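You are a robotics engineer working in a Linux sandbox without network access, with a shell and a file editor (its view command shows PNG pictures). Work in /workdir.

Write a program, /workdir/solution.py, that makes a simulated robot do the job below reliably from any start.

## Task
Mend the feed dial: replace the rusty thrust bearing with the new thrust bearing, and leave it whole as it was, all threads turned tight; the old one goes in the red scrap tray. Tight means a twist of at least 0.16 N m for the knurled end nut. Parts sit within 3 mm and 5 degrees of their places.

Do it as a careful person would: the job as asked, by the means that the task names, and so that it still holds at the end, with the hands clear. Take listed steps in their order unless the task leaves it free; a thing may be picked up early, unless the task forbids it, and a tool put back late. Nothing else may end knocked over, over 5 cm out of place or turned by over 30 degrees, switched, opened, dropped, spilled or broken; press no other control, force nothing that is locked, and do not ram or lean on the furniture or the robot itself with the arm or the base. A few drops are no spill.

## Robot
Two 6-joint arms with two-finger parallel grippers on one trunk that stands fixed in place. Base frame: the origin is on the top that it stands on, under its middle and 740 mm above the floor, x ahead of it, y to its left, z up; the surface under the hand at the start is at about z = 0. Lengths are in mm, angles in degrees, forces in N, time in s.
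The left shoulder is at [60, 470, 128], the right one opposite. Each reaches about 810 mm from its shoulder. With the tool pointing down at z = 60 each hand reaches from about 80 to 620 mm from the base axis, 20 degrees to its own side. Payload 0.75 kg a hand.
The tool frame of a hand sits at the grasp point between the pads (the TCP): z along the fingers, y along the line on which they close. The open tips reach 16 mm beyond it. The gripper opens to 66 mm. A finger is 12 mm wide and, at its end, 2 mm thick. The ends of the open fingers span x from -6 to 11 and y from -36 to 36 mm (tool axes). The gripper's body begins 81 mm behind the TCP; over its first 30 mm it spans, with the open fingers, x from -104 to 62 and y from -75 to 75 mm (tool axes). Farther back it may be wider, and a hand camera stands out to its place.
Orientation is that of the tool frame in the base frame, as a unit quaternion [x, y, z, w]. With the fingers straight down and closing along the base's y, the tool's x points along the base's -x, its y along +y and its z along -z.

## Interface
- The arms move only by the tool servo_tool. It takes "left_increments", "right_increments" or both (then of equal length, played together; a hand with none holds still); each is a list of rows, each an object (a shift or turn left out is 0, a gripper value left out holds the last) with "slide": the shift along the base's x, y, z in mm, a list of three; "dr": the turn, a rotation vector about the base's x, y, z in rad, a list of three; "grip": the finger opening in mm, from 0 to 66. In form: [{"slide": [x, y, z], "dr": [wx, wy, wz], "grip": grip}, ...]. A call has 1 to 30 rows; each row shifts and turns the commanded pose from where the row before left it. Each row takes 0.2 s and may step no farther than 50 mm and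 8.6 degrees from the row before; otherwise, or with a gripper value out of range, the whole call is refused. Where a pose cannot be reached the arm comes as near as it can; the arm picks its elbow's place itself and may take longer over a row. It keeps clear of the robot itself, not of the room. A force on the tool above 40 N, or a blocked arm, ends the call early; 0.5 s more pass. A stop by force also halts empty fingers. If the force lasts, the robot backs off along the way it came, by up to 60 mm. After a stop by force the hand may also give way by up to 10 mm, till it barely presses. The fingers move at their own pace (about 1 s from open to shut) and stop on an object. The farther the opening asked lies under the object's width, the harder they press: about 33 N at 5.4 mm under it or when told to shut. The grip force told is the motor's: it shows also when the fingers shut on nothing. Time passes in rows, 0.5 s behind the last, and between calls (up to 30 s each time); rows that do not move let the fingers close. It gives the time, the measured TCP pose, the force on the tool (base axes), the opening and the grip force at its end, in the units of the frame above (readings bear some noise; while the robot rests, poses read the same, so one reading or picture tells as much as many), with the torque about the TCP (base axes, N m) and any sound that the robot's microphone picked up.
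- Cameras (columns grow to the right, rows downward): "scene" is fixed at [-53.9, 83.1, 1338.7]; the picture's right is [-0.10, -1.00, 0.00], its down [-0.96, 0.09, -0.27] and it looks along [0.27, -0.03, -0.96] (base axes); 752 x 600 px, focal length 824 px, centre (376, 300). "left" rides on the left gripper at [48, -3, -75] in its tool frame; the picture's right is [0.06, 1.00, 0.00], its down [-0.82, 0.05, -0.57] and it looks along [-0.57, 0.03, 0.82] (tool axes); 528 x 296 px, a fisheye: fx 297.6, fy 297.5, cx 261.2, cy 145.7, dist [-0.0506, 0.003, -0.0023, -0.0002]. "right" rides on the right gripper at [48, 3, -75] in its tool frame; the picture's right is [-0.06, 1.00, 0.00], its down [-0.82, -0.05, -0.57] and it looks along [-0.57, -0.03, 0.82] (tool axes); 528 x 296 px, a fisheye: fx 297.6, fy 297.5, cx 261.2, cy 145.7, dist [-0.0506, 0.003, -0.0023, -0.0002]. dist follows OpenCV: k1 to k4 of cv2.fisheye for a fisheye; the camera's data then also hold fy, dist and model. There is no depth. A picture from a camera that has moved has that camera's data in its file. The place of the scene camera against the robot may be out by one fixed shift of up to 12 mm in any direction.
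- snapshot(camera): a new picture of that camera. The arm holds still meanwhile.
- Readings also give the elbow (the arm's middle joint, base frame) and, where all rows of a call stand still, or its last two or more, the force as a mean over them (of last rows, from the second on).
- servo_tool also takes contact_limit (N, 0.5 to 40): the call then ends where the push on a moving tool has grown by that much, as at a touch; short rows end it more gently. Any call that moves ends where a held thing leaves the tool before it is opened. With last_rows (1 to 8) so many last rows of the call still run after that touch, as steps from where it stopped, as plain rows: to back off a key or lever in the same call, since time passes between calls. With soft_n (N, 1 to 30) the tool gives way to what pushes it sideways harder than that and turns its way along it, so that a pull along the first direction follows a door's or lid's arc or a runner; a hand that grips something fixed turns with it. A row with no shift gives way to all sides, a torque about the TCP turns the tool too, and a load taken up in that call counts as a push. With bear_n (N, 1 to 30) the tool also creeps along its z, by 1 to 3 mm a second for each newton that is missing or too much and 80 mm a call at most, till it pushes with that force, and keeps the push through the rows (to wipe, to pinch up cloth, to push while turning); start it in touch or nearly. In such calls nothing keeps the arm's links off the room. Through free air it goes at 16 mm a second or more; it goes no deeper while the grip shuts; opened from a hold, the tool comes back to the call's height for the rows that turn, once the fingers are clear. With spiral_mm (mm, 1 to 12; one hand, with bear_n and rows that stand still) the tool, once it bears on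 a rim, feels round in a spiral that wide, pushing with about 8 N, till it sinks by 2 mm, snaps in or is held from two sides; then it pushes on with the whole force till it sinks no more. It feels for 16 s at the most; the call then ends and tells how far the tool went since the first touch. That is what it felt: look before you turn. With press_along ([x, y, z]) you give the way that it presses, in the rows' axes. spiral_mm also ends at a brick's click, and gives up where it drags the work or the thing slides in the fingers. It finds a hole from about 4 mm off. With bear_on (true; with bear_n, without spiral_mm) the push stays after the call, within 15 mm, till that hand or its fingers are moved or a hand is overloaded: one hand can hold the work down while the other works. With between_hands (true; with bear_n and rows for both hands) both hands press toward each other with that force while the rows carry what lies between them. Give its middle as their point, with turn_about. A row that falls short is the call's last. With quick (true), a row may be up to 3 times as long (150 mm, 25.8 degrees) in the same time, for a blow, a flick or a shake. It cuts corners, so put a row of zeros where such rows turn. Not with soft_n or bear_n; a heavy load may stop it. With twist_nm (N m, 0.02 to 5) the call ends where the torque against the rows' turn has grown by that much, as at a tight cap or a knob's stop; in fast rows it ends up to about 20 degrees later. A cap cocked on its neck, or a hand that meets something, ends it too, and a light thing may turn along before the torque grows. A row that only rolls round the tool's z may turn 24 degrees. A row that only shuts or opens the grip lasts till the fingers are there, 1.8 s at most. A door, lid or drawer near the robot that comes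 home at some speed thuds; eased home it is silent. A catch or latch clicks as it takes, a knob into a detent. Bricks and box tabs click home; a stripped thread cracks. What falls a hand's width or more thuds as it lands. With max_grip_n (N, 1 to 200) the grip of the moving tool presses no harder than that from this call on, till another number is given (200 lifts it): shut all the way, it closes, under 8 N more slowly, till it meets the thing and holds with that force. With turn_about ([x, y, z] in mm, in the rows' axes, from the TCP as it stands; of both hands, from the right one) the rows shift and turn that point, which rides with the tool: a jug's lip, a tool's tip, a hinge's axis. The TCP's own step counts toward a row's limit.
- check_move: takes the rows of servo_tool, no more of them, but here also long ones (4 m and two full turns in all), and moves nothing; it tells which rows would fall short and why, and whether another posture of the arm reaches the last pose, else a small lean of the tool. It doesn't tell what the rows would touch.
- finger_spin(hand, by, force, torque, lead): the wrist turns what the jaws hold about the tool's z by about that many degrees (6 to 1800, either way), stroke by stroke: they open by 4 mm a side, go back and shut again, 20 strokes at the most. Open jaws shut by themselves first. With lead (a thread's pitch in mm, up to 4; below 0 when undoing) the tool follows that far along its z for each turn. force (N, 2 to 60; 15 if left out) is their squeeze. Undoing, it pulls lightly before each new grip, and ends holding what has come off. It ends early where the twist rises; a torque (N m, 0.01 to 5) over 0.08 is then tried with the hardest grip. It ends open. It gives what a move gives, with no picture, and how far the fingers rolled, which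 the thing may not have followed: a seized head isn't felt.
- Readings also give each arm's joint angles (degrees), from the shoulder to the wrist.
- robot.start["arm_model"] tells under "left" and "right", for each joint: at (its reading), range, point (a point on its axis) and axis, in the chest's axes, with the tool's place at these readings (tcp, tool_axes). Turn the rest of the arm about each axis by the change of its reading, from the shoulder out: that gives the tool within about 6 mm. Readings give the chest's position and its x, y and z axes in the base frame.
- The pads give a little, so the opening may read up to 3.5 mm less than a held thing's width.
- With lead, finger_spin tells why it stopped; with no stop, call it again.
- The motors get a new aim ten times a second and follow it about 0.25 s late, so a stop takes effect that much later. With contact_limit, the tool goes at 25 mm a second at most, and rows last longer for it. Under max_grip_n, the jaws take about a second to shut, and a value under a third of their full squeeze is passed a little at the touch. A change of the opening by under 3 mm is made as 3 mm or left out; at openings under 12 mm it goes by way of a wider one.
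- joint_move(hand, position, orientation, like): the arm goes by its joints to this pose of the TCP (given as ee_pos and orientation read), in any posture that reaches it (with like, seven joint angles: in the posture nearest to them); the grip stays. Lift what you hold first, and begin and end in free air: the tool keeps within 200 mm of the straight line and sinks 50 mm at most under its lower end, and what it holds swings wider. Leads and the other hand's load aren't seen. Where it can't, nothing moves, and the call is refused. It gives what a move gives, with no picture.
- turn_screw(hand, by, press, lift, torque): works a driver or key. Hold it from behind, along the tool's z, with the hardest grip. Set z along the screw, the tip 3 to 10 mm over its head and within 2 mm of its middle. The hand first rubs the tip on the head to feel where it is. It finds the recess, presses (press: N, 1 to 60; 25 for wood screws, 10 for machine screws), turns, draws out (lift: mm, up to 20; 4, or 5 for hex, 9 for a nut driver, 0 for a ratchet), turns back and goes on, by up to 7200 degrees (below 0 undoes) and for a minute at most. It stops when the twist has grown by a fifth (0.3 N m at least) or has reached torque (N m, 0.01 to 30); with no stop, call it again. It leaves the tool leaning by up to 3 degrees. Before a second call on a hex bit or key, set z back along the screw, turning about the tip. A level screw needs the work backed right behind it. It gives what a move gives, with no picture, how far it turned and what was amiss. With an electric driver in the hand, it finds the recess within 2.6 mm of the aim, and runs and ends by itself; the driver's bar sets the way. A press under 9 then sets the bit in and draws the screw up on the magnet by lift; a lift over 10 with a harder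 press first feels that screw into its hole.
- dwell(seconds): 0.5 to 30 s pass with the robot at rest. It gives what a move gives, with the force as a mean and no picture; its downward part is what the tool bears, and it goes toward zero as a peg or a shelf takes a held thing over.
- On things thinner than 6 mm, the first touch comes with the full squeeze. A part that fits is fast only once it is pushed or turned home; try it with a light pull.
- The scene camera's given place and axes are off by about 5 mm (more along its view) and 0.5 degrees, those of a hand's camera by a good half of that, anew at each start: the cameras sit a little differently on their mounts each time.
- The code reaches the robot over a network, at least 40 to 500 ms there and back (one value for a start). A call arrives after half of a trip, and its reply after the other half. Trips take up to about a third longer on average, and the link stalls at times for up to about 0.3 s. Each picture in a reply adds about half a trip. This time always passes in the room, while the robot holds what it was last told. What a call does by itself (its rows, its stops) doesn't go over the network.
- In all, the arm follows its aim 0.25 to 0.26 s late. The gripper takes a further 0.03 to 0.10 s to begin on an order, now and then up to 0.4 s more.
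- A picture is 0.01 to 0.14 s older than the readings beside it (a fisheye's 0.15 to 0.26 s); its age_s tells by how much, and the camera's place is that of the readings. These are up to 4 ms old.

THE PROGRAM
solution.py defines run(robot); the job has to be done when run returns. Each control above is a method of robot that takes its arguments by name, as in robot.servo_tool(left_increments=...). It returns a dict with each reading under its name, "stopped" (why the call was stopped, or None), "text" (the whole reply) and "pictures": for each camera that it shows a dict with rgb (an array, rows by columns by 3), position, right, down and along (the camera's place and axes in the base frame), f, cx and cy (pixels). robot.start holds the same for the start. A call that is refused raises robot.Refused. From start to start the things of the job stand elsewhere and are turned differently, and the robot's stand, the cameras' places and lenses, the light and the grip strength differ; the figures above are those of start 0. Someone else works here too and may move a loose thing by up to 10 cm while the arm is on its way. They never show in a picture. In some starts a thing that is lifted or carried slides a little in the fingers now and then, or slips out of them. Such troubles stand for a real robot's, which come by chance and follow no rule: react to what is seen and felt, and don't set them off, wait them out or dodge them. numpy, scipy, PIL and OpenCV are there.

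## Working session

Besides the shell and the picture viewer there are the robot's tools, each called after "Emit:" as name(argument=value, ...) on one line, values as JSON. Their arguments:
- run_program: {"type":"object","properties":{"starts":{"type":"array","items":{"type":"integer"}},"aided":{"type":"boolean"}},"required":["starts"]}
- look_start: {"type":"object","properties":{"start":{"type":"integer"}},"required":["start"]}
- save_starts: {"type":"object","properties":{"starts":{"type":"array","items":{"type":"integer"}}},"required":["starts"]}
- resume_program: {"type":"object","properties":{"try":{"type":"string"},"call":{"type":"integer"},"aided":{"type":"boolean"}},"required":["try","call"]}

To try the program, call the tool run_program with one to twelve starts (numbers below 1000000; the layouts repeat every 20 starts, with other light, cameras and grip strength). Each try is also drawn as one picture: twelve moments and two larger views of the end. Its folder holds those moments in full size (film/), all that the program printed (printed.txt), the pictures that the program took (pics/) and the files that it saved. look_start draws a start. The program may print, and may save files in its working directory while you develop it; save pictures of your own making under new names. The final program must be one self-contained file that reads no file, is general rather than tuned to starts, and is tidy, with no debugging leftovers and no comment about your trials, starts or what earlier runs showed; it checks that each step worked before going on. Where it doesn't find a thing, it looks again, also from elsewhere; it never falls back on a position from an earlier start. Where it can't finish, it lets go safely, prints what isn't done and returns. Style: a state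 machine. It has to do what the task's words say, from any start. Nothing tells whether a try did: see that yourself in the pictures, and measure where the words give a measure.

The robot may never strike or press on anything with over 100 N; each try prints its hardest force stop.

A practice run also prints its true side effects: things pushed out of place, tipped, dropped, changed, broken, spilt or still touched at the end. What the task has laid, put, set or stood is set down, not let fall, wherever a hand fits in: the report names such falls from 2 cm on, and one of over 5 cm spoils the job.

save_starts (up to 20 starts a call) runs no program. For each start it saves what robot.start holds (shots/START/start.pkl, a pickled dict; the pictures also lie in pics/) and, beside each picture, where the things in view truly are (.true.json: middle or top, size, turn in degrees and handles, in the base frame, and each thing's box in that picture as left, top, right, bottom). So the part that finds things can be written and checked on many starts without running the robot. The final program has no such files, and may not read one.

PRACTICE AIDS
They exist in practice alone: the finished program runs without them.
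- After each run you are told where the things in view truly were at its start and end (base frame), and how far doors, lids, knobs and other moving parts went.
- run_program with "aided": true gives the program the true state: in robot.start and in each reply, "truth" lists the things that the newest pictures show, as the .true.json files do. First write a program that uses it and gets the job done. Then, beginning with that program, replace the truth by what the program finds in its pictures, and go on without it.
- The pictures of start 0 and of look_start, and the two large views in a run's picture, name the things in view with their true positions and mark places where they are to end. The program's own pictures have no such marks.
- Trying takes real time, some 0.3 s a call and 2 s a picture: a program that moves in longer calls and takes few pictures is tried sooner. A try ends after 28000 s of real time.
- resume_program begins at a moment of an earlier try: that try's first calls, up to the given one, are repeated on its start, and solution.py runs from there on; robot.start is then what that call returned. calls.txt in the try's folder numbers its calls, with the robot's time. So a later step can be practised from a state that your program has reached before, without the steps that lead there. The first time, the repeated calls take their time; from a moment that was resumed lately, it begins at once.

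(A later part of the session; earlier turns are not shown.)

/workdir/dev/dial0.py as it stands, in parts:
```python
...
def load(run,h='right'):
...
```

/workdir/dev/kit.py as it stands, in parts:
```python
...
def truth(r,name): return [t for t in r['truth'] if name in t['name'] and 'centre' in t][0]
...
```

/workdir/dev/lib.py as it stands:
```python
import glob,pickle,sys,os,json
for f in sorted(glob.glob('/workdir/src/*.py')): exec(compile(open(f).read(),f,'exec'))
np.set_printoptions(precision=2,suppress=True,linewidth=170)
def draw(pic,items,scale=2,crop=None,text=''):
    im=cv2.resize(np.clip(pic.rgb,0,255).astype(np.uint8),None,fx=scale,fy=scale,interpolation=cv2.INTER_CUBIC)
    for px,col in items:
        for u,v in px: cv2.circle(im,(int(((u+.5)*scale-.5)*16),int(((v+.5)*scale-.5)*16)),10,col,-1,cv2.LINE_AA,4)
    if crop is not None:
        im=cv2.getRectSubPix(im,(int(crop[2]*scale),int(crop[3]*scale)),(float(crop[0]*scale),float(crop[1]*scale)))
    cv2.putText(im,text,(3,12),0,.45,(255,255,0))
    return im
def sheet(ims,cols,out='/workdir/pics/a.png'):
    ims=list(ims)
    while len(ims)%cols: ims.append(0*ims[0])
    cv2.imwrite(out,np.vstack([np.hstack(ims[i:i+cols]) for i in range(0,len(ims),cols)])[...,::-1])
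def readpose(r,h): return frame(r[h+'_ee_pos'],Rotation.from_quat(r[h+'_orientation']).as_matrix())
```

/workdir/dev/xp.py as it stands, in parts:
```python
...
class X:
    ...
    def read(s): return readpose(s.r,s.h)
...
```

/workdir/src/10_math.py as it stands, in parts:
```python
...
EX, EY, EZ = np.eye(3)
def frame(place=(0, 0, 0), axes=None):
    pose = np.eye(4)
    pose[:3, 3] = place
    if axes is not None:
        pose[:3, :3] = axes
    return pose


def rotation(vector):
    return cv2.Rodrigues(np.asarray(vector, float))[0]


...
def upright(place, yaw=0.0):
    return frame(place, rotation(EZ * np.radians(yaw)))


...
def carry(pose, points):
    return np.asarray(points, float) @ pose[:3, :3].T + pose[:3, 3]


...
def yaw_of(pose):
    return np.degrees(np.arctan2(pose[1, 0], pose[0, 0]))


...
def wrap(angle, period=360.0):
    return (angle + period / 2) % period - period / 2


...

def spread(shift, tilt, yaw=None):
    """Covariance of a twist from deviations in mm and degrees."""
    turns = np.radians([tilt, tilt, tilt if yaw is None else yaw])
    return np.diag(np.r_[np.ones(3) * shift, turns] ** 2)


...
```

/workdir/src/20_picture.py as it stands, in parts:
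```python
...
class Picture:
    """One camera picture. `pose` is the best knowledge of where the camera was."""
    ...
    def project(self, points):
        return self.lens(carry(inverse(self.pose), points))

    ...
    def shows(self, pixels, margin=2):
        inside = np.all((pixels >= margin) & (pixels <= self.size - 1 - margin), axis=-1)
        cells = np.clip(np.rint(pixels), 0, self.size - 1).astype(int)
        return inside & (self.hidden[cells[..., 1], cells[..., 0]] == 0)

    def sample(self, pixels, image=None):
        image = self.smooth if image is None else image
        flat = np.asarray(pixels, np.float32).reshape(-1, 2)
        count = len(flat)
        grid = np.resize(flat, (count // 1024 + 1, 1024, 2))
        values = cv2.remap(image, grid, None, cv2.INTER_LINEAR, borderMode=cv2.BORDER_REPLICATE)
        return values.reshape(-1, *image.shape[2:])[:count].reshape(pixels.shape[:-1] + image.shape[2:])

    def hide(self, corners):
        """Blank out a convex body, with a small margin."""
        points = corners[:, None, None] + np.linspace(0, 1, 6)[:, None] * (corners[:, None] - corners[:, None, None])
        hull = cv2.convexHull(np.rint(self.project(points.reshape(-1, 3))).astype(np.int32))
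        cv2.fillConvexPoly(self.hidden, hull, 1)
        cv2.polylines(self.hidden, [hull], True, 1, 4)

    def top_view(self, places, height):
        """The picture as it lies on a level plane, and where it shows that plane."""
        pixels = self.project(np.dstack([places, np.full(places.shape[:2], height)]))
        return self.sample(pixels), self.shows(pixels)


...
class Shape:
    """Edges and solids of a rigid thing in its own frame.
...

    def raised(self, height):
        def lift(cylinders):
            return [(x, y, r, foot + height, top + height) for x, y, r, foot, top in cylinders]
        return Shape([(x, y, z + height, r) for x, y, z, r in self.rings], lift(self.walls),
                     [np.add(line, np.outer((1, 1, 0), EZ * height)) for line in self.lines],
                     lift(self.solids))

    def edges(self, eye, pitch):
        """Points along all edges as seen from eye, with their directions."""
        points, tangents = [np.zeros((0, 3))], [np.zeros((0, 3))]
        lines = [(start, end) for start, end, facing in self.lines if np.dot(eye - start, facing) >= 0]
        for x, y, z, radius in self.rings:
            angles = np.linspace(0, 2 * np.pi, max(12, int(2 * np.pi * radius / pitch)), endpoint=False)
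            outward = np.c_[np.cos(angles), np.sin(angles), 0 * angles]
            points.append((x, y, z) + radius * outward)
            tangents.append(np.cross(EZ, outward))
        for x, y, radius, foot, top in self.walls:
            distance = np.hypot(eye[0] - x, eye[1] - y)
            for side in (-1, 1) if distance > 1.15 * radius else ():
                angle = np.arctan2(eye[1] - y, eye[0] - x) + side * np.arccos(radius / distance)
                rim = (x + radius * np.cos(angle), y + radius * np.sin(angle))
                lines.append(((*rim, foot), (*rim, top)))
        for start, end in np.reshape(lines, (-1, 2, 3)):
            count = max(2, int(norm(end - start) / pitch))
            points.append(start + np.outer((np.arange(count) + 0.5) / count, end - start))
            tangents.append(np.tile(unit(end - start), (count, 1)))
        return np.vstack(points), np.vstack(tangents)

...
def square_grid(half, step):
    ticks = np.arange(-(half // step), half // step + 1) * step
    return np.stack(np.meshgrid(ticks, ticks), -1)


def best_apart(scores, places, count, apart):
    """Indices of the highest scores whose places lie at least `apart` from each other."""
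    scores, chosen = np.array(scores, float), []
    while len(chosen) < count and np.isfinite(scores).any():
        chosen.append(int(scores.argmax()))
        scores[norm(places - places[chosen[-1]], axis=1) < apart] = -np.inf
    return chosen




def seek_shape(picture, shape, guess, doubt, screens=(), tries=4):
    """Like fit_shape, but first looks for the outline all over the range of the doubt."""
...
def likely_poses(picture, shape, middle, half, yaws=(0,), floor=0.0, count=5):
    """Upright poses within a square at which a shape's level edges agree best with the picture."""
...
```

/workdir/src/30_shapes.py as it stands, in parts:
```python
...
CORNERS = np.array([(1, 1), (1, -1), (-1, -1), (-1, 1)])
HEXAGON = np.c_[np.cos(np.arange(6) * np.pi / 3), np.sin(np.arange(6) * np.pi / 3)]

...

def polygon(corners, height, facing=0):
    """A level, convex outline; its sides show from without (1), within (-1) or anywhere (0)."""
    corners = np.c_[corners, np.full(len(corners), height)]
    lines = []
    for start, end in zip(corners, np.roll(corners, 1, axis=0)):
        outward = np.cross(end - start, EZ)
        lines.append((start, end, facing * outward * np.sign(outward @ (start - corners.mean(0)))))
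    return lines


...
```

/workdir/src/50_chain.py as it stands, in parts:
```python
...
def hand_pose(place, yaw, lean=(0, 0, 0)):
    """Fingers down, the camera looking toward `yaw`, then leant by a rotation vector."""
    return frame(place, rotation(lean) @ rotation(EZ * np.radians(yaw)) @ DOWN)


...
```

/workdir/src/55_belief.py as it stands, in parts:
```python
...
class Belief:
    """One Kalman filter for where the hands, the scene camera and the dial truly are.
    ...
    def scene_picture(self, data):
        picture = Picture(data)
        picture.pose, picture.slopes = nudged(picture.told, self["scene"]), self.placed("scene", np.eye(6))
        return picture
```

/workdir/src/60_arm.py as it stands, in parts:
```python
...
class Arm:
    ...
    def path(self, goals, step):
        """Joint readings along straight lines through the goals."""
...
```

View /workdir/start0/pics/000_scene.png

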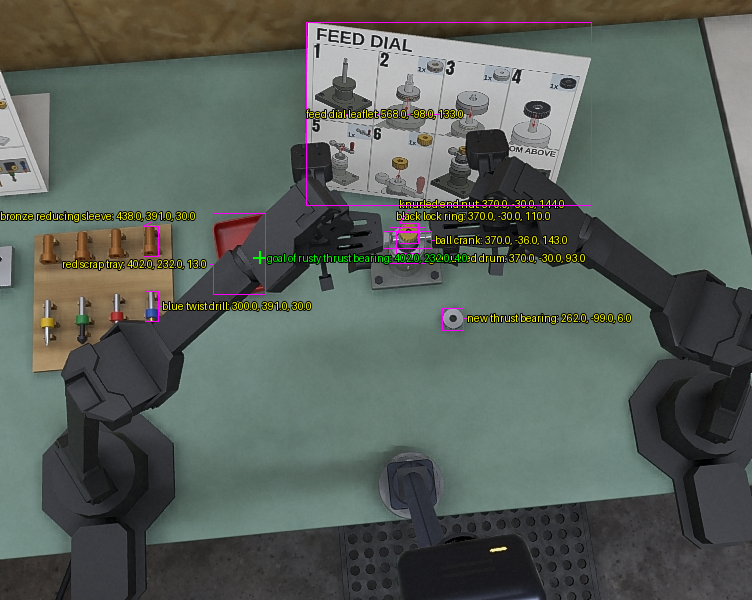

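```bash
cd /workdir; ls runs/010_start4 runs/009_start4 runs/010_start4/pics | head -80; cat runs/010_start4/solution.py 2>/dev/null | head -120; cat shots/0/pics/*scene*.true.json | head -c 5000
```

```text
runs/009_start4:
arm.pkl
calls.txt
film
film.png
log.pkl
pics
printed.txt
solution.py

runs/010_start4:
arm.pkl
calls.txt
film
film.png
log.pkl
pics
printed.txt
solution.py

runs/010_start4/pics:
096_right.json
096_right.png
105_right.json
105_right.png
107_right.json
107_right.png
109_right.json
109_right.png
113_right.json
113_right.png
115_right.json
115_right.png
118_right.json
118_right.png
133_right.json
133_right.png
136_right.json
136_right.png
140_right.json
140_right.png
142_right.json
142_right.png
147_right.json
147_right.png
156_right.json
156_right.png
158_right.json
158_right.png
160_right.json
160_right.png
163_right.json
163_right.png
166_right.json
166_right.png
168_right.json
168_right.png
184_right.json
184_right.png
187_right.json
187_right.png
192_right.json
192_right.png
194_right.json
194_right.png
199_right.json
199_right.png
207_right.json
207_right.png
209_right.json
209_right.png
212_right.json
212_right.png
215_right.json
215_right.png
217_right.json
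217_right.png
219_right.json
219_right.png
229_right.json
import sys; sys.path.insert(0,'/workdir/dev')
from kit import *
def run(robot):
    robot=Rec(robot); a,=revive(robot,'/workdir/runs/009_start4/arm.pkl'); pics=[]
    dial=frame((320,-80,0)); at=lambda z,yaw,o=dial,x=0:hand_pose(o[:3,3]+EZ*z,yaw)@frame((-x,0,0))
    stack=[('rusty',BEARING,70),('drum',DRUM,82),('lock',RING,104),('crank',CRANK,116)]
    def shape():
        s=BASE
        for _,sh,z in stack: s=s+sh.raised(z)
        return s
    def look(tag):
        p=a.look(); pics.append((tag,p,a.pose,a.width,robot.log[-1][2]['truth'])); return p
    Y=lambda:yaw_and_lean(a.pose)[0]
    def put(name,spot,z,yaw,width):
        o=frame(spot); a.move(at(215,yaw,o)); a.move(at(z+25,yaw,o)); a.settle(at(z+25,yaw,o),1.5); look(name+' over'); print(parts(robot.log[-1][2],name),a.pose[:3,3])
        for dz in (8,4,1,-2,-5):
            a.move(at(z+dz,yaw,o),step=5); show(a,'  lower %d'%dz,at(z,yaw,o))
        a.play([dict(slide=[0,0,4])]); a.grip(width); show(a,'open',at(z,yaw,o)); look(name+' down'); print(parts(robot.log[-1][2],name))
        a.move(at(z+45,yaw,o),step=10); look(name+' left'); a.move(at(110,yaw,o)); look(name+' high'); a.move(at(215,yaw,o))
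    def survey(tag):
        for v in ((45,90,195),(90,45,200),(110,45,150,30)): a.move(view(dial,*v)); sight(a,look(tag),shape(),dial)
        a.move(view(dial,90,45,210))
    def take(name,z,yaw,width):
        a.move(at(205,yaw,x=2.5),grip=width); a.move(at(170,yaw,x=2.5),step=10); a.settle(at(170,yaw,x=2.5),1)
        a.move(at(z+2,yaw,x=2.5),step=8); a.settle(at(z,yaw,x=2.5)); look(name+' open'); a.grip(0); show(a,'shut',at(z,yaw,x=2.5)); look(name+' shut'); g=a.pose; stack.pop()
        for zz in range(z+15,190,20):
            a.move(shifted(g,EZ*(zz-z)),step=4); show(a,'  up',shifted(g,EZ*(zz-z)))
        a.move(at(205,yaw,x=2.5),step=10); look(name+' held'); print(parts(robot.log[-1][2],name),a.pose[:3,3])
        a.move(view(dial,70,yaw,205)); sight(a,look(name+' back'),shape(),dial,learn=False)
    try:
        a.move(at(200,Y()),step=8); put('nut',(220,-130,0),20,45,45); survey('crank on')
        take('crank',137,90,46); put('crank',(310,-270,0),21,90,46); survey('ring on')
        take('lock',122,60,54); put('lock',(210,-200,0),18,60,54); survey('drum on')
        take('drum',106,60,66); put('drum',(390,-200,0),24,60,66); survey('bearing on')
        take('rusty',89,60,50); put('rusty',(200,-60,0),19,60,50); survey('bare')
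        keep('arm',a); print('calls',len(robot.log)+68)
    finally:
        pickle.dump((pics,dial,robot.log),open('log.pkl','wb'))
{"time_s": 0.0, "things": [{"name": "new thrust bearing", "centre": [262.0, -99.0, 6.0], "size": [34.0, 34.0, 12.0], "yaw": 177.0, "tilt": 0, "foot_top_z": [0.0, 12.0], "box": [442, 308, 463, 330]}, {"name": "graduated drum", "centre": [370.0, -30.0, 93.0], "size": [56.0, 56.0, 22.0], "yaw": -90.0, "tilt": 0, "foot_top_z": [82.0, 104.0], "box": [389, 227, 425, 263]}, {"name": "black lock ring", "centre": [370.0, -30.0, 110.0], "size": [38.0, 38.0, 12.0], "yaw": -90.0, "tilt": 0, "foot_top_z": [104.0, 116.0], "box": [396, 232, 419, 253]}, {"name": "ball crank", "centre": [370.0, -36.0, 143.0], "size": [106.0, 30.0, 54.0], "yaw": -90.0, "tilt": 0, "foot_top_z": [116.0, 170.0], "box": [383, 231, 431, 248]}, {"name": "knurled end nut", "centre": [370.0, -30.0, 144.0], "size": [28.0, 28.0, 18.0], "yaw": -90.0, "tilt": 0, "foot_top_z": [135.0, 153.0], "box": [399, 223, 418, 243]}, {"name": "red scrap tray", "top": [402.0, 232.0, 4.0], "size": [116.0, 86.0], "yaw": 7.0}, {"name": "red scrap tray", "centre": [402.0, 232.0, 13.0], "size": [130.0, 100.0, 25.0], "yaw": -173.0, "tilt": 0, "foot_top_z": [0.0, 25.0], "box": [213, 213, 265, 294]}, {"name": "feed dial leaflet", "centre": [568.0, -98.0, 133.0], "size": [420.0, 193.0, 265.0], "yaw": -103.0, "tilt": 0, "foot_top_z": [0.0, 265.0], "box": [306, 22, 591, 205]}, {"name": "blue twist drill", "centre": [300.0, 391.0, 30.0], "size": [20.0, 20.0, 98.0], "yaw": -90.0, "tilt": 90, "foot_top_z": [20.0, 40.0], "box": [145, 291, 158, 321]}, {"name": "bronze reducing sleeve", "centre": [438.0, 391.0, 30.0], "size": [24.0, 24.0, 46.0], "yaw": -90.0, "tilt": 90, "foot_top_z": [18.0, 42.0], "box": [143, 226,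 158, 256]}]}
```

```bash
cd /workdir; python3 - <<'E'
import json,glob
for s in range(20):
    T={}
    for f in sorted(glob.glob(f'shots/{s}/pics/*.true.json')):
        for t in json.load(open(f))['things']:
            if 'centre' in t: T[t['name']]=t
    g=lambda n:[(tuple(int(x) for x in t['centre'][:2]),t['yaw'],t['tilt']) for k,t in T.items() if n in k]
    print(s,'dial',g('end nut'),'new',g('new thr'),'tray',g('tray'),'leaf',g('dial leaf'),[ (k,tuple(int(x) for x in t['centre'])) for k,t in T.items() if not any(n in k for n in ('end nut','new thr','tray','dial leaf','drum','lock ring','crank','rusty'))][:3])
E
cat dev/plot.py | head -40; cat runs/009_start4/solution.py; cat runs/011_start0/solution.py
```

```text
0 dial [((370, -30), -90.0, 0)] new [((262, -99), 177.0, 0)] tray [((402, 232), -173.0, 0)] leaf [((568, -98), -103.0, 0)] [('blue twist drill', (300, 391, 30)), ('bronze reducing sleeve', (438, 391, 30))]
1 dial [((370, -30), -90.0, 0)] new [((191, -11), 87.0, 0)] tray [((359, 223), -96.0, 0)] leaf [((588, -138), -93.0, 0)] [('blue twist drill', (300, 391, 30)), ('bronze reducing sleeve', (438, 503, 30)), ('red bar stop', (309, 447, 30))]
2 dial [((370, -130), -90.0, 0)] new [((170, -87), -46.0, 0)] tray [] leaf [] [('yellow center drill', (310, 459, 30)), ('green countersink', (309, 403, 30)), ('red bar stop', (309, 347, 30))]
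3 dial [((370, -30), -90.0, 0)] new [((378, -165), -58.0, 0)] tray [((341, 164), -109.0, 0)] leaf [((608, -132), -88.0, 0)] [('blue twist drill', (300, 391, 30)), ('bronze reducing sleeve', (438, 391, 30))]
4 dial [((320, -80), -90.0, 0)] new [((109, 45), 63.0, 0)] tray [] leaf [] [('green countersink', (259, 453, 30)), ('yellow center drill', (261, 509, 30)), ('bronze reducing sleeve', (388, 341, 30))]
5 dial [((320, -180), -90.0, 0)] new [((238, -106), -114.0, 0)] tray [] leaf [((617, -222), -90.0, 0)] [('yellow center drill', (260, 409, 30)), ('bronze reducing sleeve', (388, 241, 30)), ('green countersink', (259, 353, 30))]
6 dial [((370, -80), -90.0, 0)] new [((375, 41), 158.0, 0)] tray [((214, 96), 21.0, 0)] leaf [((626, -190), -100.0, 0)] [('blue twist drill', (300, 341, 30)), ('bronze reducing sleeve', (438, 341, 30)), ('red bar stop', (309, 397, 30))]
7 dial [((320, -80), -90.0, 0)] new [((175, -136), 63.0, 0)] tray [((297, 157), -81.0, 0)] leaf [((600, -26), -88.0, 0)] [('blue twist drill', (250, 341, 30)), ('bronze reducing sleeve', (388, 397, 30)), ('red bar stop', (259, 397, 30))]
8 dial [((320, -80), -90.0, 0)] new [((171, 119), -171.0, 0)] tray [((303, 117), -100.0, 0)] leaf [((536, -87), -93.0, 0)] [('blue twist drill', (250, 341, 30)), ('bronze reducing sleeve', (388, 397, 30)), ('red bar stop', (259, 397, 30))]
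9 dial [((370, -30), -90.0, 0)] new [((298, -83), 66.0, 0)] tray [((149, 41), 58.0, 0)] leaf [((582, -9), -78.0, 0)] [('blue twist drill', (300, 391, 30)), ('bronze reducing sleeve', (438, 391, 30)), ('red bar stop', (309, 447, 30))]
10 dial [((320, -30), -90.0, 0)] new [((202, 66), 152.0, 0)] tray [((391, 215), -82.0, 0)] leaf [((509, -136), -81.0, 0)] [('blue twist drill', (250, 391, 30)), ('bronze reducing sleeve', (388, 503, 30)), ('red bar stop', (259, 447, 30))]
11 dial [((370, -80), -90.0, 0)] new [((238, -48), -35.0, 0)] tray [((387, 163), -111.0, 0)] leaf [((603, -181), -84.0, 0)] [('blue twist drill', (300, 341, 30)), ('bronze reducing sleeve', (438, 341, 30)), ('red bar stop', (309, 397, 30))]
12 dial [((370, -130), -90.0, 0)] new [((320, -26), -163.0, 0)] tray [] leaf [] [('yellow center drill', (311, 459, 30)), ('green countersink', (309, 403, 30)), ('red bar stop', (309, 347, 30))]
13 dial [((320, -180), -90.0, 0)] new [((222, -217), -21.0, 0)] tray [] leaf [] [('yellow center drill', (260, 409, 30)), ('bronze reducing sleeve', (388, 241, 30)), ('green countersink', (259, 353, 30))]
14 dial [((370, -130), -90.0, 0)] new [((262, -106), 51.0, 0)] tray [] leaf [] [('yellow center drill', (311, 459, 30)), ('green countersink', (309, 403, 30)), ('red bar stop', (309, 347, 30))]
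15 dial [((320, 20), -90.0, 0)] new [((269, 108), 29.0, 0)] tray [((395, 181), -111.0, 0)] leaf [((585, -29), -89.0, 0)] [('blue twist drill', (250, 441, 30)), ('bronze reducing sleeve', (388, 497, 30)), ('red bar stop', (259, 497, 30))]
16 dial [((370, -30), -90.0, 0)] new [((269, 3), -60.0, 0)] tray [((323, 147), 70.0, 0)] leaf [((604, 78), -93.0, 0)] [('blue twist drill', (300, 391, 30)), ('bronze reducing sleeve', (438, 391, 30)), ('red bar stop', (309, 447, 30))]
17 dial [((370, -130), -90.0, 0)] new [((463, -43), -151.0, 0)] tray [] leaf [] [('yellow center drill', (310, 459, 30)), ('green countersink', (309, 403, 30)), ('red bar stop', (309, 347, 30))]
18 dial [((370, -30), -90.0, 0)] new [((390, 81), 93.0, 0)] tray [((269, 125), -140.0, 0)] leaf [((587, -120), -83.0, 0)] [('blue twist drill', (300, 391, 30)), ('bronze reducing sleeve', (438, 391, 30)), ('red bar stop', (309, 447, 30))]
19 dial [((370, -80), -90.0, 0)] new [((293, 19), 177.0, 0)] tray [((241, 165), 135.0, 0)] leaf [((572, -136), -99.0, 0)] [('blue twist drill', (300, 341, 30)), ('bronze reducing sleeve', (438, 341, 30)), ('red bar stop', (309, 397, 30))]
import numpy as np, cv2
COL=[(200,0,0),(0,120,255),(0,160,0),(0,0,220),(160,0,160),(0,0,0)]
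def panel(series,w=700,h=130,title='',xs=None):
    im=np.full((h,w,3),255,np.uint8)
    allv=np.concatenate([np.ravel(s) for s in series]); allv=allv[np.isfinite(allv)]; lo,hi=allv.min(),allv.max()
    if hi-lo<1e-9: hi=lo+1
    Y=lambda v:int(h-8-(v-lo)/(hi-lo)*(h-16))
    if lo<0<hi: cv2.line(im,(45,Y(0)),(w,Y(0)),(200,200,200))
    for k,s in enumerate(series):
        x=np.arange(len(s)) if xs is None else np.array(xs[k]); x0,x1=(0,len(series[0])-1) if xs is None else (min(map(min,xs)),max(map(max,xs)))
        P=[(int(48+(a-x0)/max(x1-x0,1e-9)*(w-55)),Y(v)) for a,v in zip(x,s) if np.isfinite(v)]
        for a,b in zip(P,P[1:]): cv2.line(im,a,b,COL[k%6],1,cv2.LINE_AA)
        for a in P: cv2.circle(im,a,1,COL[k%6],-1)
    for v in (lo,hi): cv2.putText(im,'%.2f'%v,(0,Y(v)+4),0,.36,(0,0,0))
    cv2.putText(im,title,(w//2,10),0,.4,(0,0,0)); cv2.rectangle(im,(0,0),(w-1,h-1),(150,150,150))
    return im
def grid(panels,cols,out):
    while len(panels)%cols: panels.append(np.full_like(panels[0],255))
    cv2.imwrite(out,np.vstack([np.hstack(panels[i:i+cols]) for i in range(0,len(panels),cols)]))
import sys; sys.path.insert(0,'/workdir/dev')
from kit import *
def run(robot):
    robot=Rec(robot); a=Arm(robot,'right'); pics=[]
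    dial=frame(np.array(truth(robot.start,'end nut')['centre'])*[1,1,0]); at=lambda z,yaw:hand_pose(dial[:3,3]+EZ*z,yaw)
    whole=BASE+BEARING.raised(70)+DRUM.raised(82)+RING.raised(104)+CRANK.raised(116)+NUT.raised(135)
    def look(tag):
        p=a.look(); pics.append((tag,p,a.pose,a.width)); return p
    Y=lambda:yaw_and_lean(a.pose)[0]
    try:
        for d,yaw,z in ((80,0,210),(70,65,205),(60,135,205)):
            a.move(view(dial,d,yaw,z)); sight(a,look('v'),whole,dial)
        a.move(at(195,90),grip=38); a.settle(at(195,90),1.5)
        a.move(at(160,90),step=8); a.settle(at(158,90))
        z=158
        for k in range(14):
            a.grip(35); q=a.angles; a.roll(150-np.degrees(a.angles[5]),24); print(k,'back dq',np.degrees(a.angles-q),D(gap(a.pose,at(z,Y()))))
            n=len(robot.log); a.settle(at(z,Y()),1); n=len(robot.log)-n
            a.grip(0); q=a.angles; a.roll(-300,15,advance=-1); z+=1.04; print('  ',n,'turn dq',np.degrees(a.angles-q),D(gap(a.pose,at(z,Y()))),a.width,parts(a.reply,'nut'))
            if k>2:
                p0=a.pose; a.play([dict(slide=[0,0,4])]*3); rise=a.pose[2,3]-p0[2,3]; print('   pull',D(gap(a.pose,p0)),a.force)
                if rise>5: break
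                a.play([dict(slide=[0,0,-6])]*2)
        keep('arm',a); print('calls',len(robot.log))
        a.move(at(195,Y()),step=8); look('nut held'); print(parts(robot.log[-1][2],'nut','crank'),a.pose[:3,3])
        a.move(view(dial,45,0,200)); look('tip')
    finally:
        pickle.dump((pics,dial,robot.log),open('log.pkl','wb'))
import sys; sys.path.insert(0,'/workdir/dev')
from kit import *
def run(robot):
    A={h:Arm(robot,h) for h in ('left','right')}; out=dict(start=robot.start,views=[])
    def snap(cam,tag):
        r=robot.snapshot(camera=cam); out['views'].append((tag,cam,r,{h:a.reply for h,a in A.items()}))
    S={'left':1,'right':-1}
    for h,a in A.items(): a.move(hand_pose((230,430*S[h],320),-40*S[h]),step=45)
    snap('scene','clear')
    for h,a in A.items():
        snap(h,'park')
        a.move(hand_pose((150,190*S[h],320),-35*S[h]),step=45); snap(h,'survey')
        a.move(hand_pose((230,430*S[h],320),-40*S[h]),step=45)
    pickle.dump(out,open('log.pkl','wb'))
```

```bash
cd /workdir; python3 - <<'E'
import sys; sys.path.insert(0,'dev')
from kit import *
ims=[]
for s in (0,3,9,10,15,17):
    o=pickle.load(open(f'runs/011_start{s}/log.pkl','rb')); r=o['views'][0][2]
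    ims.append(cv2.resize(r['pictures']['scene']['rgb'],None,fx=.8,fy=.8,interpolation=cv2.INTER_AREA))
sheet(ims,3)
E
```

```text
(no output)
```

View /workdir/pics/a.png

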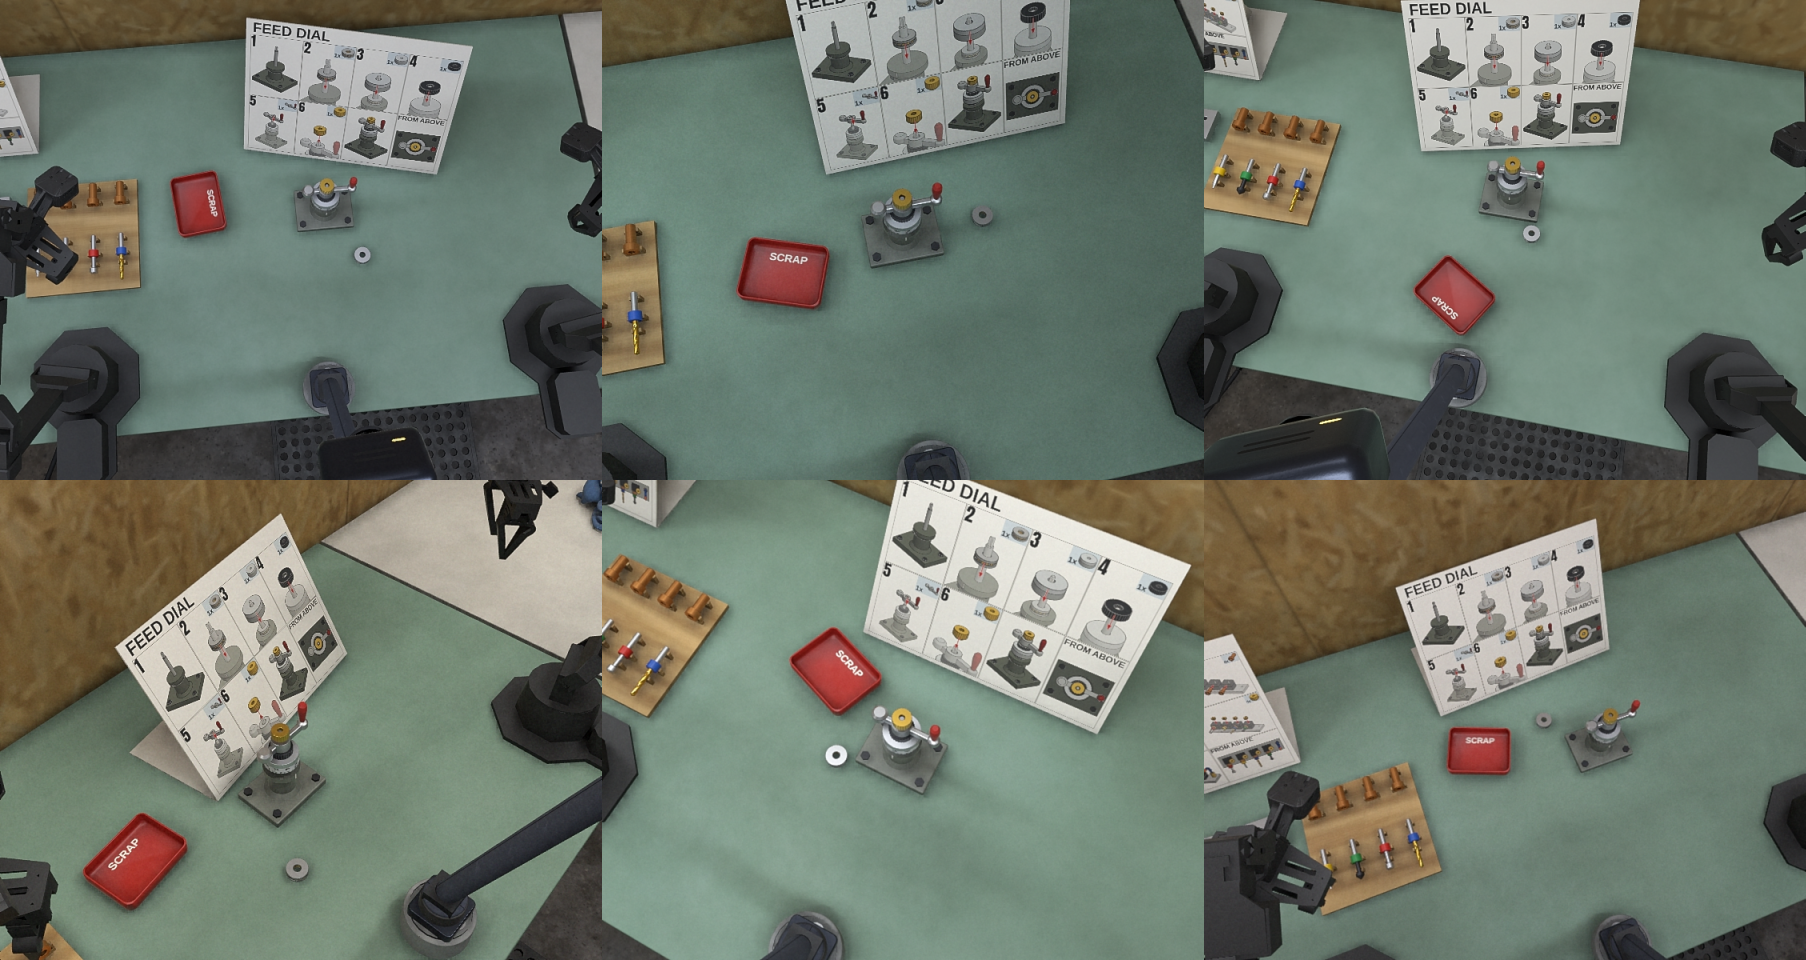

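```bash
cd /workdir; python3 - <<'E'
import sys; sys.path.insert(0,'dev')
from kit import *
import __main__
def tint(rgb):
    l=np.log(rgb+12); return np.stack([l[...,0]-l[...,1],l[...,2]-l[...,1]],-1)
class U(pickle.Unpickler):
    def find_class(s,m,n):
        if m in('lib','kit'): return globals().get(n,type(n,(),{}))
        return super().find_class(m,n)
pics,dial,log=U(open('runs/010_start4/log.pkl','rb')).load()
A=np.linspace(0,2*np.pi,24,endpoint=False); C=np.c_[np.cos(A),np.sin(A),0*A]
ims=[]
for tag,p,pose,w,T in pics:
    if tag.split()[-1] in('high','left'):
        n=tag.split()[0]; t=[t for t in T if n in t['name'] and 'centre' in t][0]
        top={'nut':18,'crank':19,'lock':12,'drum':22,'rusty':12}[n]; r={'nut':9,'crank':10,'lock':12.5,'drum':17,'rusty':11.5}[n]
        c=np.array(t['centre'])*[1,1,0]+([0,6,0] if n=='crank' else 0)
        a=np.median(p.sample(p.project(c+r*C+[0,0,top])),0); b=np.median(p.sample(p.project(c+45*C)),0)
        print(tag,a,b,tint(a)-tint(b),a.mean()/b.mean())
        if tag.endswith('left'): ims.append(draw(p,[],1,text=tag))
    if tag.endswith('held'): ims.append(draw(p,[],1,text=tag))
sheet(ims,3)
for s in (0,1,3,5,8,9,10,13,15,17):
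    o=pickle.load(open(f'runs/011_start{s}/log.pkl','rb')); r=o['views'][0][2]; B=Belief(); p=B.scene_picture(r['pictures']['scene'])
    b=np.array(truth(r,'new thr')['centre'])*[1,1,0]
    c=min(likely_poses(p,BEARING,np.array([320,0]),330),key=lambda c:norm(c[:3,3]-b))[:3,3]
    a=np.median(p.sample(p.project(c+11.5*C+[0,0,12])),0); b=np.median(p.sample(p.project(c+35*C)),0)
    print(s,a,b,tint(a)-tint(b),a.mean()/b.mean())
print(o['start']['arm_model']['right']['range'])
E
```

```text
nut left [213.64 180.41  82.  ] [106.56 130.31 117.26] [ 0.34 -0.62] 1.3442819
nut high [254.64 245.41 116.59] [123.72 150.85 134.85] [ 0.22 -0.59] 1.5061216
crank left [165.84 169.7  171.84] [110.66 132.27 120.49] [0.14 0.1 ] 1.3960998
crank high [185.49 189.49 193.08] [120.91 147.05 132.03] [0.16 0.12] 1.4201682
lock left [55.73 57.46 61.36] [106.41 130.17 115.52] [0.16 0.16] 0.49574414
lock high [64.11 66.47 70.67] [116.88 141.83 127.18] [0.15 0.15] 0.5215219
drum left [198.26 202.63 207.4 ] [105.17 127.81 114.59] [0.16 0.12] 1.7501243
drum high [231.34 237.12 244.03] [114.57 140.16 127.35] [0.16 0.12] 1.8648213
rusty left [123.55  69.19  48.53] [100.26 121.6  108.02] [ 0.69 -0.19] 0.7313826
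rusty high [147.09  84.35  58.95] [125.96 153.51 138.12] [ 0.68 -0.21] 0.69540983
0 [163.62 167.37 175.78] [105.96 128.91 120.75] [0.16 0.11] 1.4250162
1 [221.12 230.27 234.64] [116.31 142.78 127.65] [0.15 0.12] 1.7738854
3 [105.88 108.15 109.54] [ 88.33 111.77 101.85] [0.19 0.1 ] 1.0716544
5 [172.78 168.48 166.15] [118.97 137.16 119.94] [0.15 0.11] 1.3492336
8 [209.08 203.07 194.93] [127.18 144.11 122.33] [0.14 0.11] 1.5423386
9 [173.28 175.61 179.25] [114.85 139.28 126.45] [0.16 0.11] 1.3876872
10 [146.21 142.37 138.03] [115.82 135.81 116.36] [0.17 0.11] 1.1593179
13 [115.52 115.55 121.98] [101.17 125.74 120.02] [0.2  0.09] 1.0176083
15 [236.95 239.68 243.  ] [124.98 150.87 135.19] [0.16 0.11] 1.7507539
17 [138.05 133.12 131.18] [115.79 137.02 123.27] [0.19 0.08] 1.0698612
[[-175.0, 175.0], [-104.0, 70.0], [0.0, 0.0], [2.0, 178.0], [-175.0, 175.0], [-105.0, 126.0], [-175.0, 175.0]]
```

View /workdir/pics/a.png

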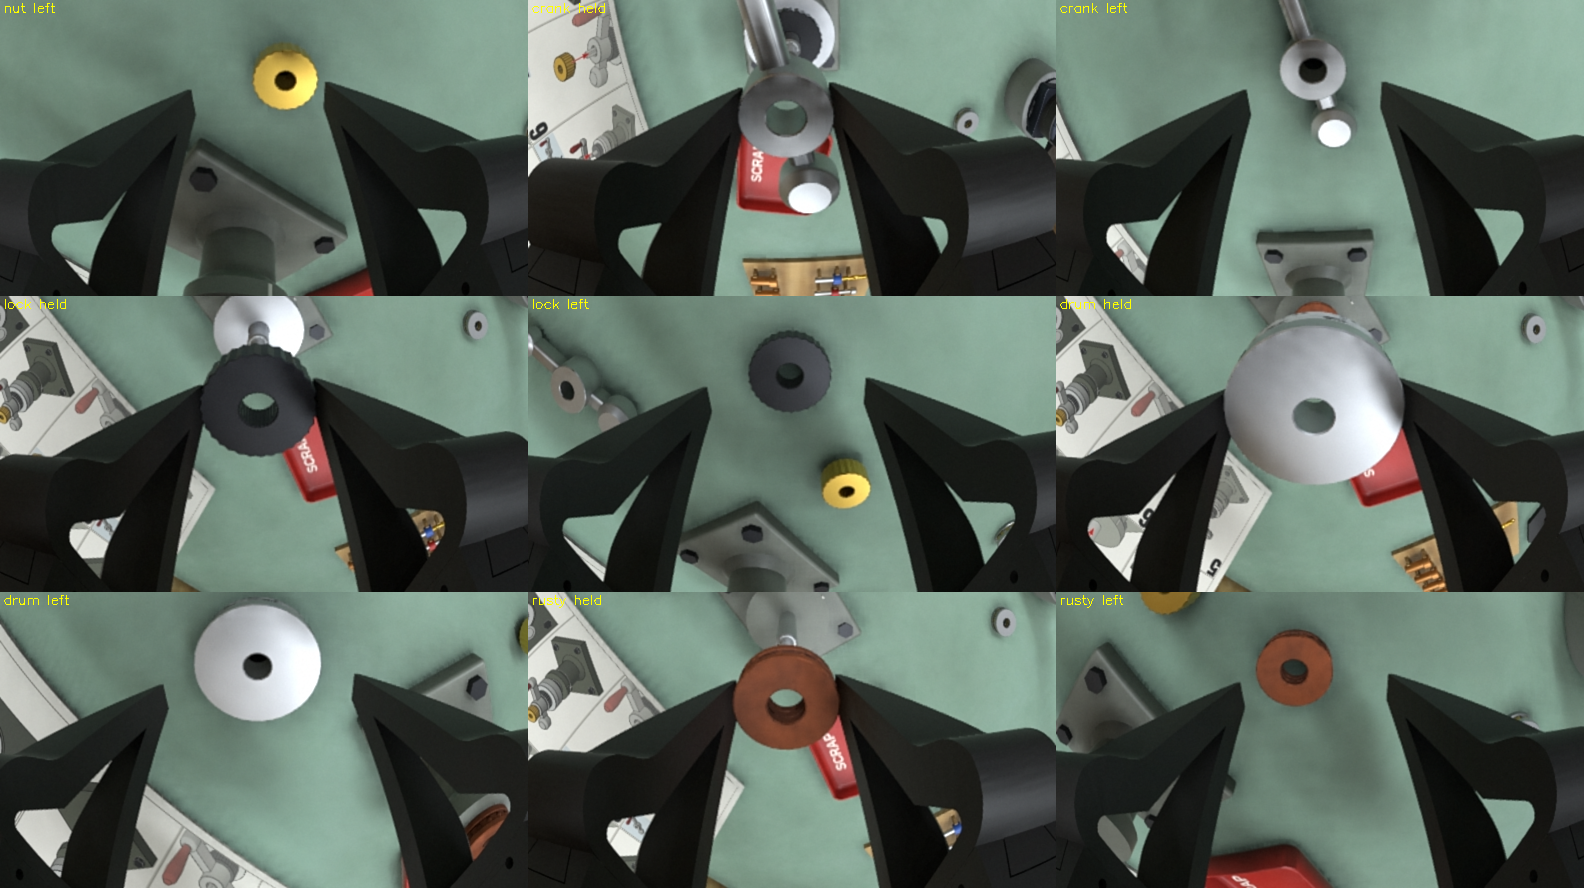

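```bash
cd /workdir; python3 - <<'E'
import re
p='src/20_picture.py'; s=open(p).read()
a=s.index('    def raised(self, height):'); b=s.index('    def edges(self, eye, pitch):')
s=s[:a]+'''    def at(self, pose):
        """The same shape, carried to an upright pose."""
        def moved(cylinders):
            return [(*carry(pose, (x, y, 0))[:2], radius, foot + pose[2, 3], top + pose[2, 3])
                    for x, y, radius, foot, top in cylinders]
        return Shape([(*carry(pose, ring[:3]), ring[3]) for ring in self.rings], moved(self.walls),
                     [(*carry(pose, line[:2]), pose[:3, :3] @ line[2]) for line in self.lines],
                     moved(self.solids))

'''+s[b:]
s=s.replace('''    return chosen




def seek''','''    return chosen


def seek''')
s=s.replace('''        points = corners[:, None, None] + np.linspace(0, 1, 6)[:, None] * (corners[:, None] - corners[:, None, None])
''','''        points = np.linspace(*np.broadcast_arrays(corners[:, None], corners[None]), 6)
''')
s+='''

def tint(colours):
    """Red and blue against green, whatever the brightness."""
    logs = np.log(colours + 12)
    return logs[..., ::2] - logs[..., 1:2]


def is_red(colours):
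    return (tint(colours)[..., 0] > 0.35) & (tint(colours)[..., 1] > -0.22)


def colours_round(picture, pose, radius, height=0.0):
    """The colours that a picture shows on a circle about a pose."""
    pixels = picture.project(carry(pose, radius * circle(32) + height * EZ))
    return picture.sample(pixels)[picture.shows(pixels)]
'''
s=s.replace('''            angles = np.linspace(0, 2 * np.pi, max(12, int(2 * np.pi * radius / pitch)), endpoint=False)
            outward = np.c_[np.cos(angles), np.sin(angles), 0 * angles]
''','''            outward = circle(max(12, int(2 * np.pi * radius / pitch)))
''')
open(p,'w').write(s)
p='src/10_math.py'; s=open(p).read()
s=s.replace('''def spread(shift, tilt, yaw=None):
    """Covariance of a twist from deviations in mm and degrees."""
    turns = np.radians([tilt, tilt, tilt if yaw is None else yaw])
    return np.diag(np.r_[np.ones(3) * shift, turns] ** 2)
''','''def circle(count):
    angles = np.linspace(0, 2 * np.pi, count, endpoint=False)
    return np.c_[np.cos(angles), np.sin(angles), 0 * angles]


def spread(shifts, turns):
    """Covariance of a twist from deviations in mm and degrees, one for all axes or one each."""
    return np.diag(np.r_[np.ones(3) * shifts, np.ones(3) * np.radians(turns)] ** 2)
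''')
open(p,'w').write(s)
p='src/30_shapes.py'; s=open(p).read()
s=s.replace('HEXAGON = np.c_[np.cos(np.arange(6) * np.pi / 3), np.sin(np.arange(6) * np.pi / 3)]','HEXAGON = circle(6)[:, :2]')
s=s.replace('''def polygon(corners''','''def hand_underside(width):
    """Points all over the side of the hand that faces the work, in the tool frame."""
    body = square_grid(104, 8).reshape(-1, 2)
    body = body[(body[:, 0] <= 64) & (abs(body[:, 1]) <= 76)]
    camera = (48, 0, -58) + np.vstack([20 * circle(12), 10 * circle(6)])
    finger = np.vstack([np.linspace((x, width / 2 + 2, 16), (3 * x, width / 4 + 58, -55), 12) for x in (-7, 0, 8)])
    return np.vstack([np.c_[body, np.full(len(body), -81)], camera, finger, finger * (1, -1, 1)])


def polygon(corners''')
open(p,'w').write(s)
E
cat > src/40_parts.py <<'E'
SPINDLE_TOP = 148.0
PITCH = 1.25
THREAD_LENGTH = 7.5


class Where(Enum):
    SPINDLE = auto()
    HAND = auto()
    TABLE = auto()
    TRAY = auto()
    LOST = auto()


class Finish(Enum):
    """Tint of a surface, and half the logarithm of its brightness against the table's."""
    STEEL = (0.0, 0.02, 0.08)
    BLACK = (0.0, 0.05, -0.33)
    RUST = (0.52, -0.3, -0.15)
    BRASS = (0.12, -0.7, 0.08)


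class Part:
    """A part of the dial, and what is known of its whereabouts."""

    def __init__(self, name, shape, finish, level, pad, keeps_yaw=False):
        self.name, self.shape, self.finish, self.keeps_yaw = name, shape, finish, keeps_yaw
        self.pad = np.array(pad)
        self.radius, self.height = shape.walls[0][2], shape.rings[0][2] or shape.rings[1][2]
        self.span = max(np.hypot(x, y) + radius for x, y, radius, _, _ in shape.solids)
        self.round = self.span < self.radius + 1
        self.opening = min(66.0, 2 * self.radius + 16)
        self.seat = frame(level * EZ)
        self.where = Where.SPINDLE
        self.on_dial = self.seat
        self.on_table = None
        self.in_hand = None

    def fills(self, width):
        return abs(width + 0.7 - 2 * self.radius) < 3.5

    def grasp(self, yaw, tilt=0.0):
        """The hand's pose in the part's frame, with the pads across its middle."""
        along, height = self.pad
        return hand_pose(height * EZ, yaw) @ frame(axes=rotation(EY * np.radians(tilt))) @ frame((-along, 0, -10))

    def grasps(self, tilts=(0,)):
        yaws = range(0, 360, 15) if self.round else (90, 270)
        return [self.grasp(yaw, tilt) for tilt in tilts for yaw in yaws]

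    def has_its_finish(self, picture, pose):
        face = colours_round(picture, pose, self.radius / 2 + 3, self.height)
        ground = colours_round(picture, pose, self.radius + 14)
        if min(len(face), len(ground)) < 6:
            return False
        face, ground = np.median(face, axis=0), np.median(ground, axis=0)
        seen = np.r_[tint(face), 0.5 * np.log((face.sum() + 1) / (ground.sum() + 1))]
        return min(Finish, key=lambda finish: norm(seen - finish.value)) is self.finish


E
cat > src/70_table.py <<'E'


# ---------------------------------------------------------------------------
# The table: where it is bare, how high things stand on it, and the tray
# ---------------------------------------------------------------------------
class Table:
    MIDDLE = np.array([320.0, 0.0])
    CELL = 4.0
    POST = Shape(solids=[(0, 0, 45, 0, 60), (0, 0, 32, 0, 600)])

    def __init__(self):
        self.places = self.MIDDLE + square_grid(440, self.CELL)
        self.free = np.zeros(self.places.shape[:2], bool)

    def within(self, middle, radius):
        return norm(self.places - middle[:2], axis=2) <= radius

    def inside(self, pose, half_sides):
        return np.all(abs((self.places - pose[:2, 3]) @ pose[:2, :2]) <= half_sides, axis=2)

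    def bare(self, picture):
        """The cells in which a picture shows the table's own colour, and all that it shows."""
        colours, shown = picture.top_view(self.places, 0.0)
        sample = shown & (self.free if (shown & self.free).sum() > 100 else self.within((250, 0), 200))
        if not sample.any():
            return sample, shown
        usual = np.median(colours[sample], axis=0)
        like = (norm(tint(colours) - tint(usual), axis=2) < 0.08) & (colours.sum(2) > 0.35 * usual.sum())
        return shown & like, shown

    def add(self, picture):
        bare = self.bare(picture)[0].astype(np.uint8)
        self.free |= cv2.morphologyEx(cv2.medianBlur(bare, 3), cv2.MORPH_OPEN, np.ones((3, 3))) > 0

    def clearance(self, blocked):
        return self.CELL * cv2.distanceTransform((~blocked).astype(np.uint8), cv2.DIST_L2, 5)

    def relief(self, things):
        """Heights from (cells, height) of known things; all else may rise steeply from its rim."""
        known, heights = self.free.copy(), np.zeros(self.free.shape, np.float32)
        for cells, height in things:
            known |= cells
            heights = np.maximum(heights, cells * np.float32(height))
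        return np.maximum(heights, np.minimum(2.75 * self.clearance(known), 270))

    def columns(self, shape, pose):
        return [(self.within(np.array([x, y]), radius + 2), top) for x, y, radius, _, top in shape.at(pose).solids]

    def crowding(self, heights):
        """A measure of how near some points come to the things on the table."""
        layers = []
        for margin, weight in ((4, 10.0), (12, 1.0), (24, 0.1)):
            size = 2 * int(margin / self.CELL) + 1
            kernel = cv2.getStructuringElement(cv2.MORPH_ELLIPSE, (size, size))
            layers.append((cv2.dilate(heights + np.float32(margin) * (heights > 0), kernel), weight))

        def measure(points):
            columns, rows = np.clip(np.rint((points[:, :2] - self.places[0, 0]) / self.CELL),
                                    0, len(heights) - 1).astype(int).T
            return sum(weight * np.sum(points[:, 2] < layer[rows, columns]) for layer, weight in layers)
        return measure


TRAY_SIDES = np.array([130.0, 100.0])
TRAY_FLOOR, TRAY_RIM = 4.0, 25.0


def find_tray(picture):
    """The pose of a red rectangle of the tray's size, or None."""
    cell = 2.0
    places = Table.MIDDLE + square_grid(440, cell)
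    colours, shown = picture.top_view(places, 0.7 * TRAY_RIM)
    red = cv2.morphologyEx((is_red(colours) & shown).astype(np.uint8), cv2.MORPH_OPEN, np.ones((3, 3)))
    for contour in cv2.findContours(red, cv2.RETR_EXTERNAL, cv2.CHAIN_APPROX_SIMPLE)[0]:
        middle, sides, yaw = cv2.minAreaRect(contour)
        if np.all(abs(cell * np.sort(sides)[::-1] - TRAY_SIDES) < 18):
            return upright((*(places[0, 0] + cell * np.array(middle)), 0), yaw + 90 * (sides[0] < sides[1]))
    return None
E
python3 - <<'E'
import sys; sys.path.insert(0,'/workdir/dev')
import os; os.chdir('/workdir')
from kit import *
ims=[]
for s in (0,1,3,5,8,9,10,13,15,17):
    o=pickle.load(open(f'runs/011_start{s}/log.pkl','rb')); r=o['views'][0][2]; B=Belief(); p=B.scene_picture(r['pictures']['scene'])
    T=Table(); T.add(p); t=find_tray(p); tr=truth(r,'tray')
    print(s,None if t is None else (t[:2,3]-tr['centre'][:2],wrap(yaw_of(t)-tr['yaw'],180)), [ None if (x:=find_tray(Picture(v[2]['pictures'][v[1]]))) is None else x[:2,3]-tr['centre'][:2] for v in o['views'][1:]])
    h=T.relief([]); ims.append(cv2.resize(cv2.applyColorMap(np.clip(h*.9+(h>0)*15,0,255).astype(np.uint8),cv2.COLORMAP_JET)[::-1,::-1].transpose(1,0,2)[...,::-1].copy(),None,fx=1.5,fy=1.5,interpolation=0))
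sheet(ims,5)
E
```

```text
0 (array([10.85, 24.32]), np.float64(-0.6598081588745117)) [array([-0.8 , -4.25]), None, None, None]
1 (array([0.49, 2.18]), np.float64(-0.7098388671875)) [array([ 20.47, -12.04]), array([ -1.37, -28.75]), None, None]
3 (array([10.74, -7.12]), np.float64(-0.6538238525390625)) [array([-28.58,   7.39]), array([-3.82, 17.81]), None, None]Traceback (most recent call last):
  File "<stdin>", line 7, in <module>
  File "/workdir/dev/kit.py", line 24, in truth
    def truth(r,name): return [t for t in r['truth'] if name in t['name'] and 'centre' in t][0]
                              ~~~~~~~~~~~~~~~~~~~~~~~~~~~~~~~~~~~~~~~~~~~~~~~~~~~~~~~~~~~~~~^^^
IndexError: list index out of range
```

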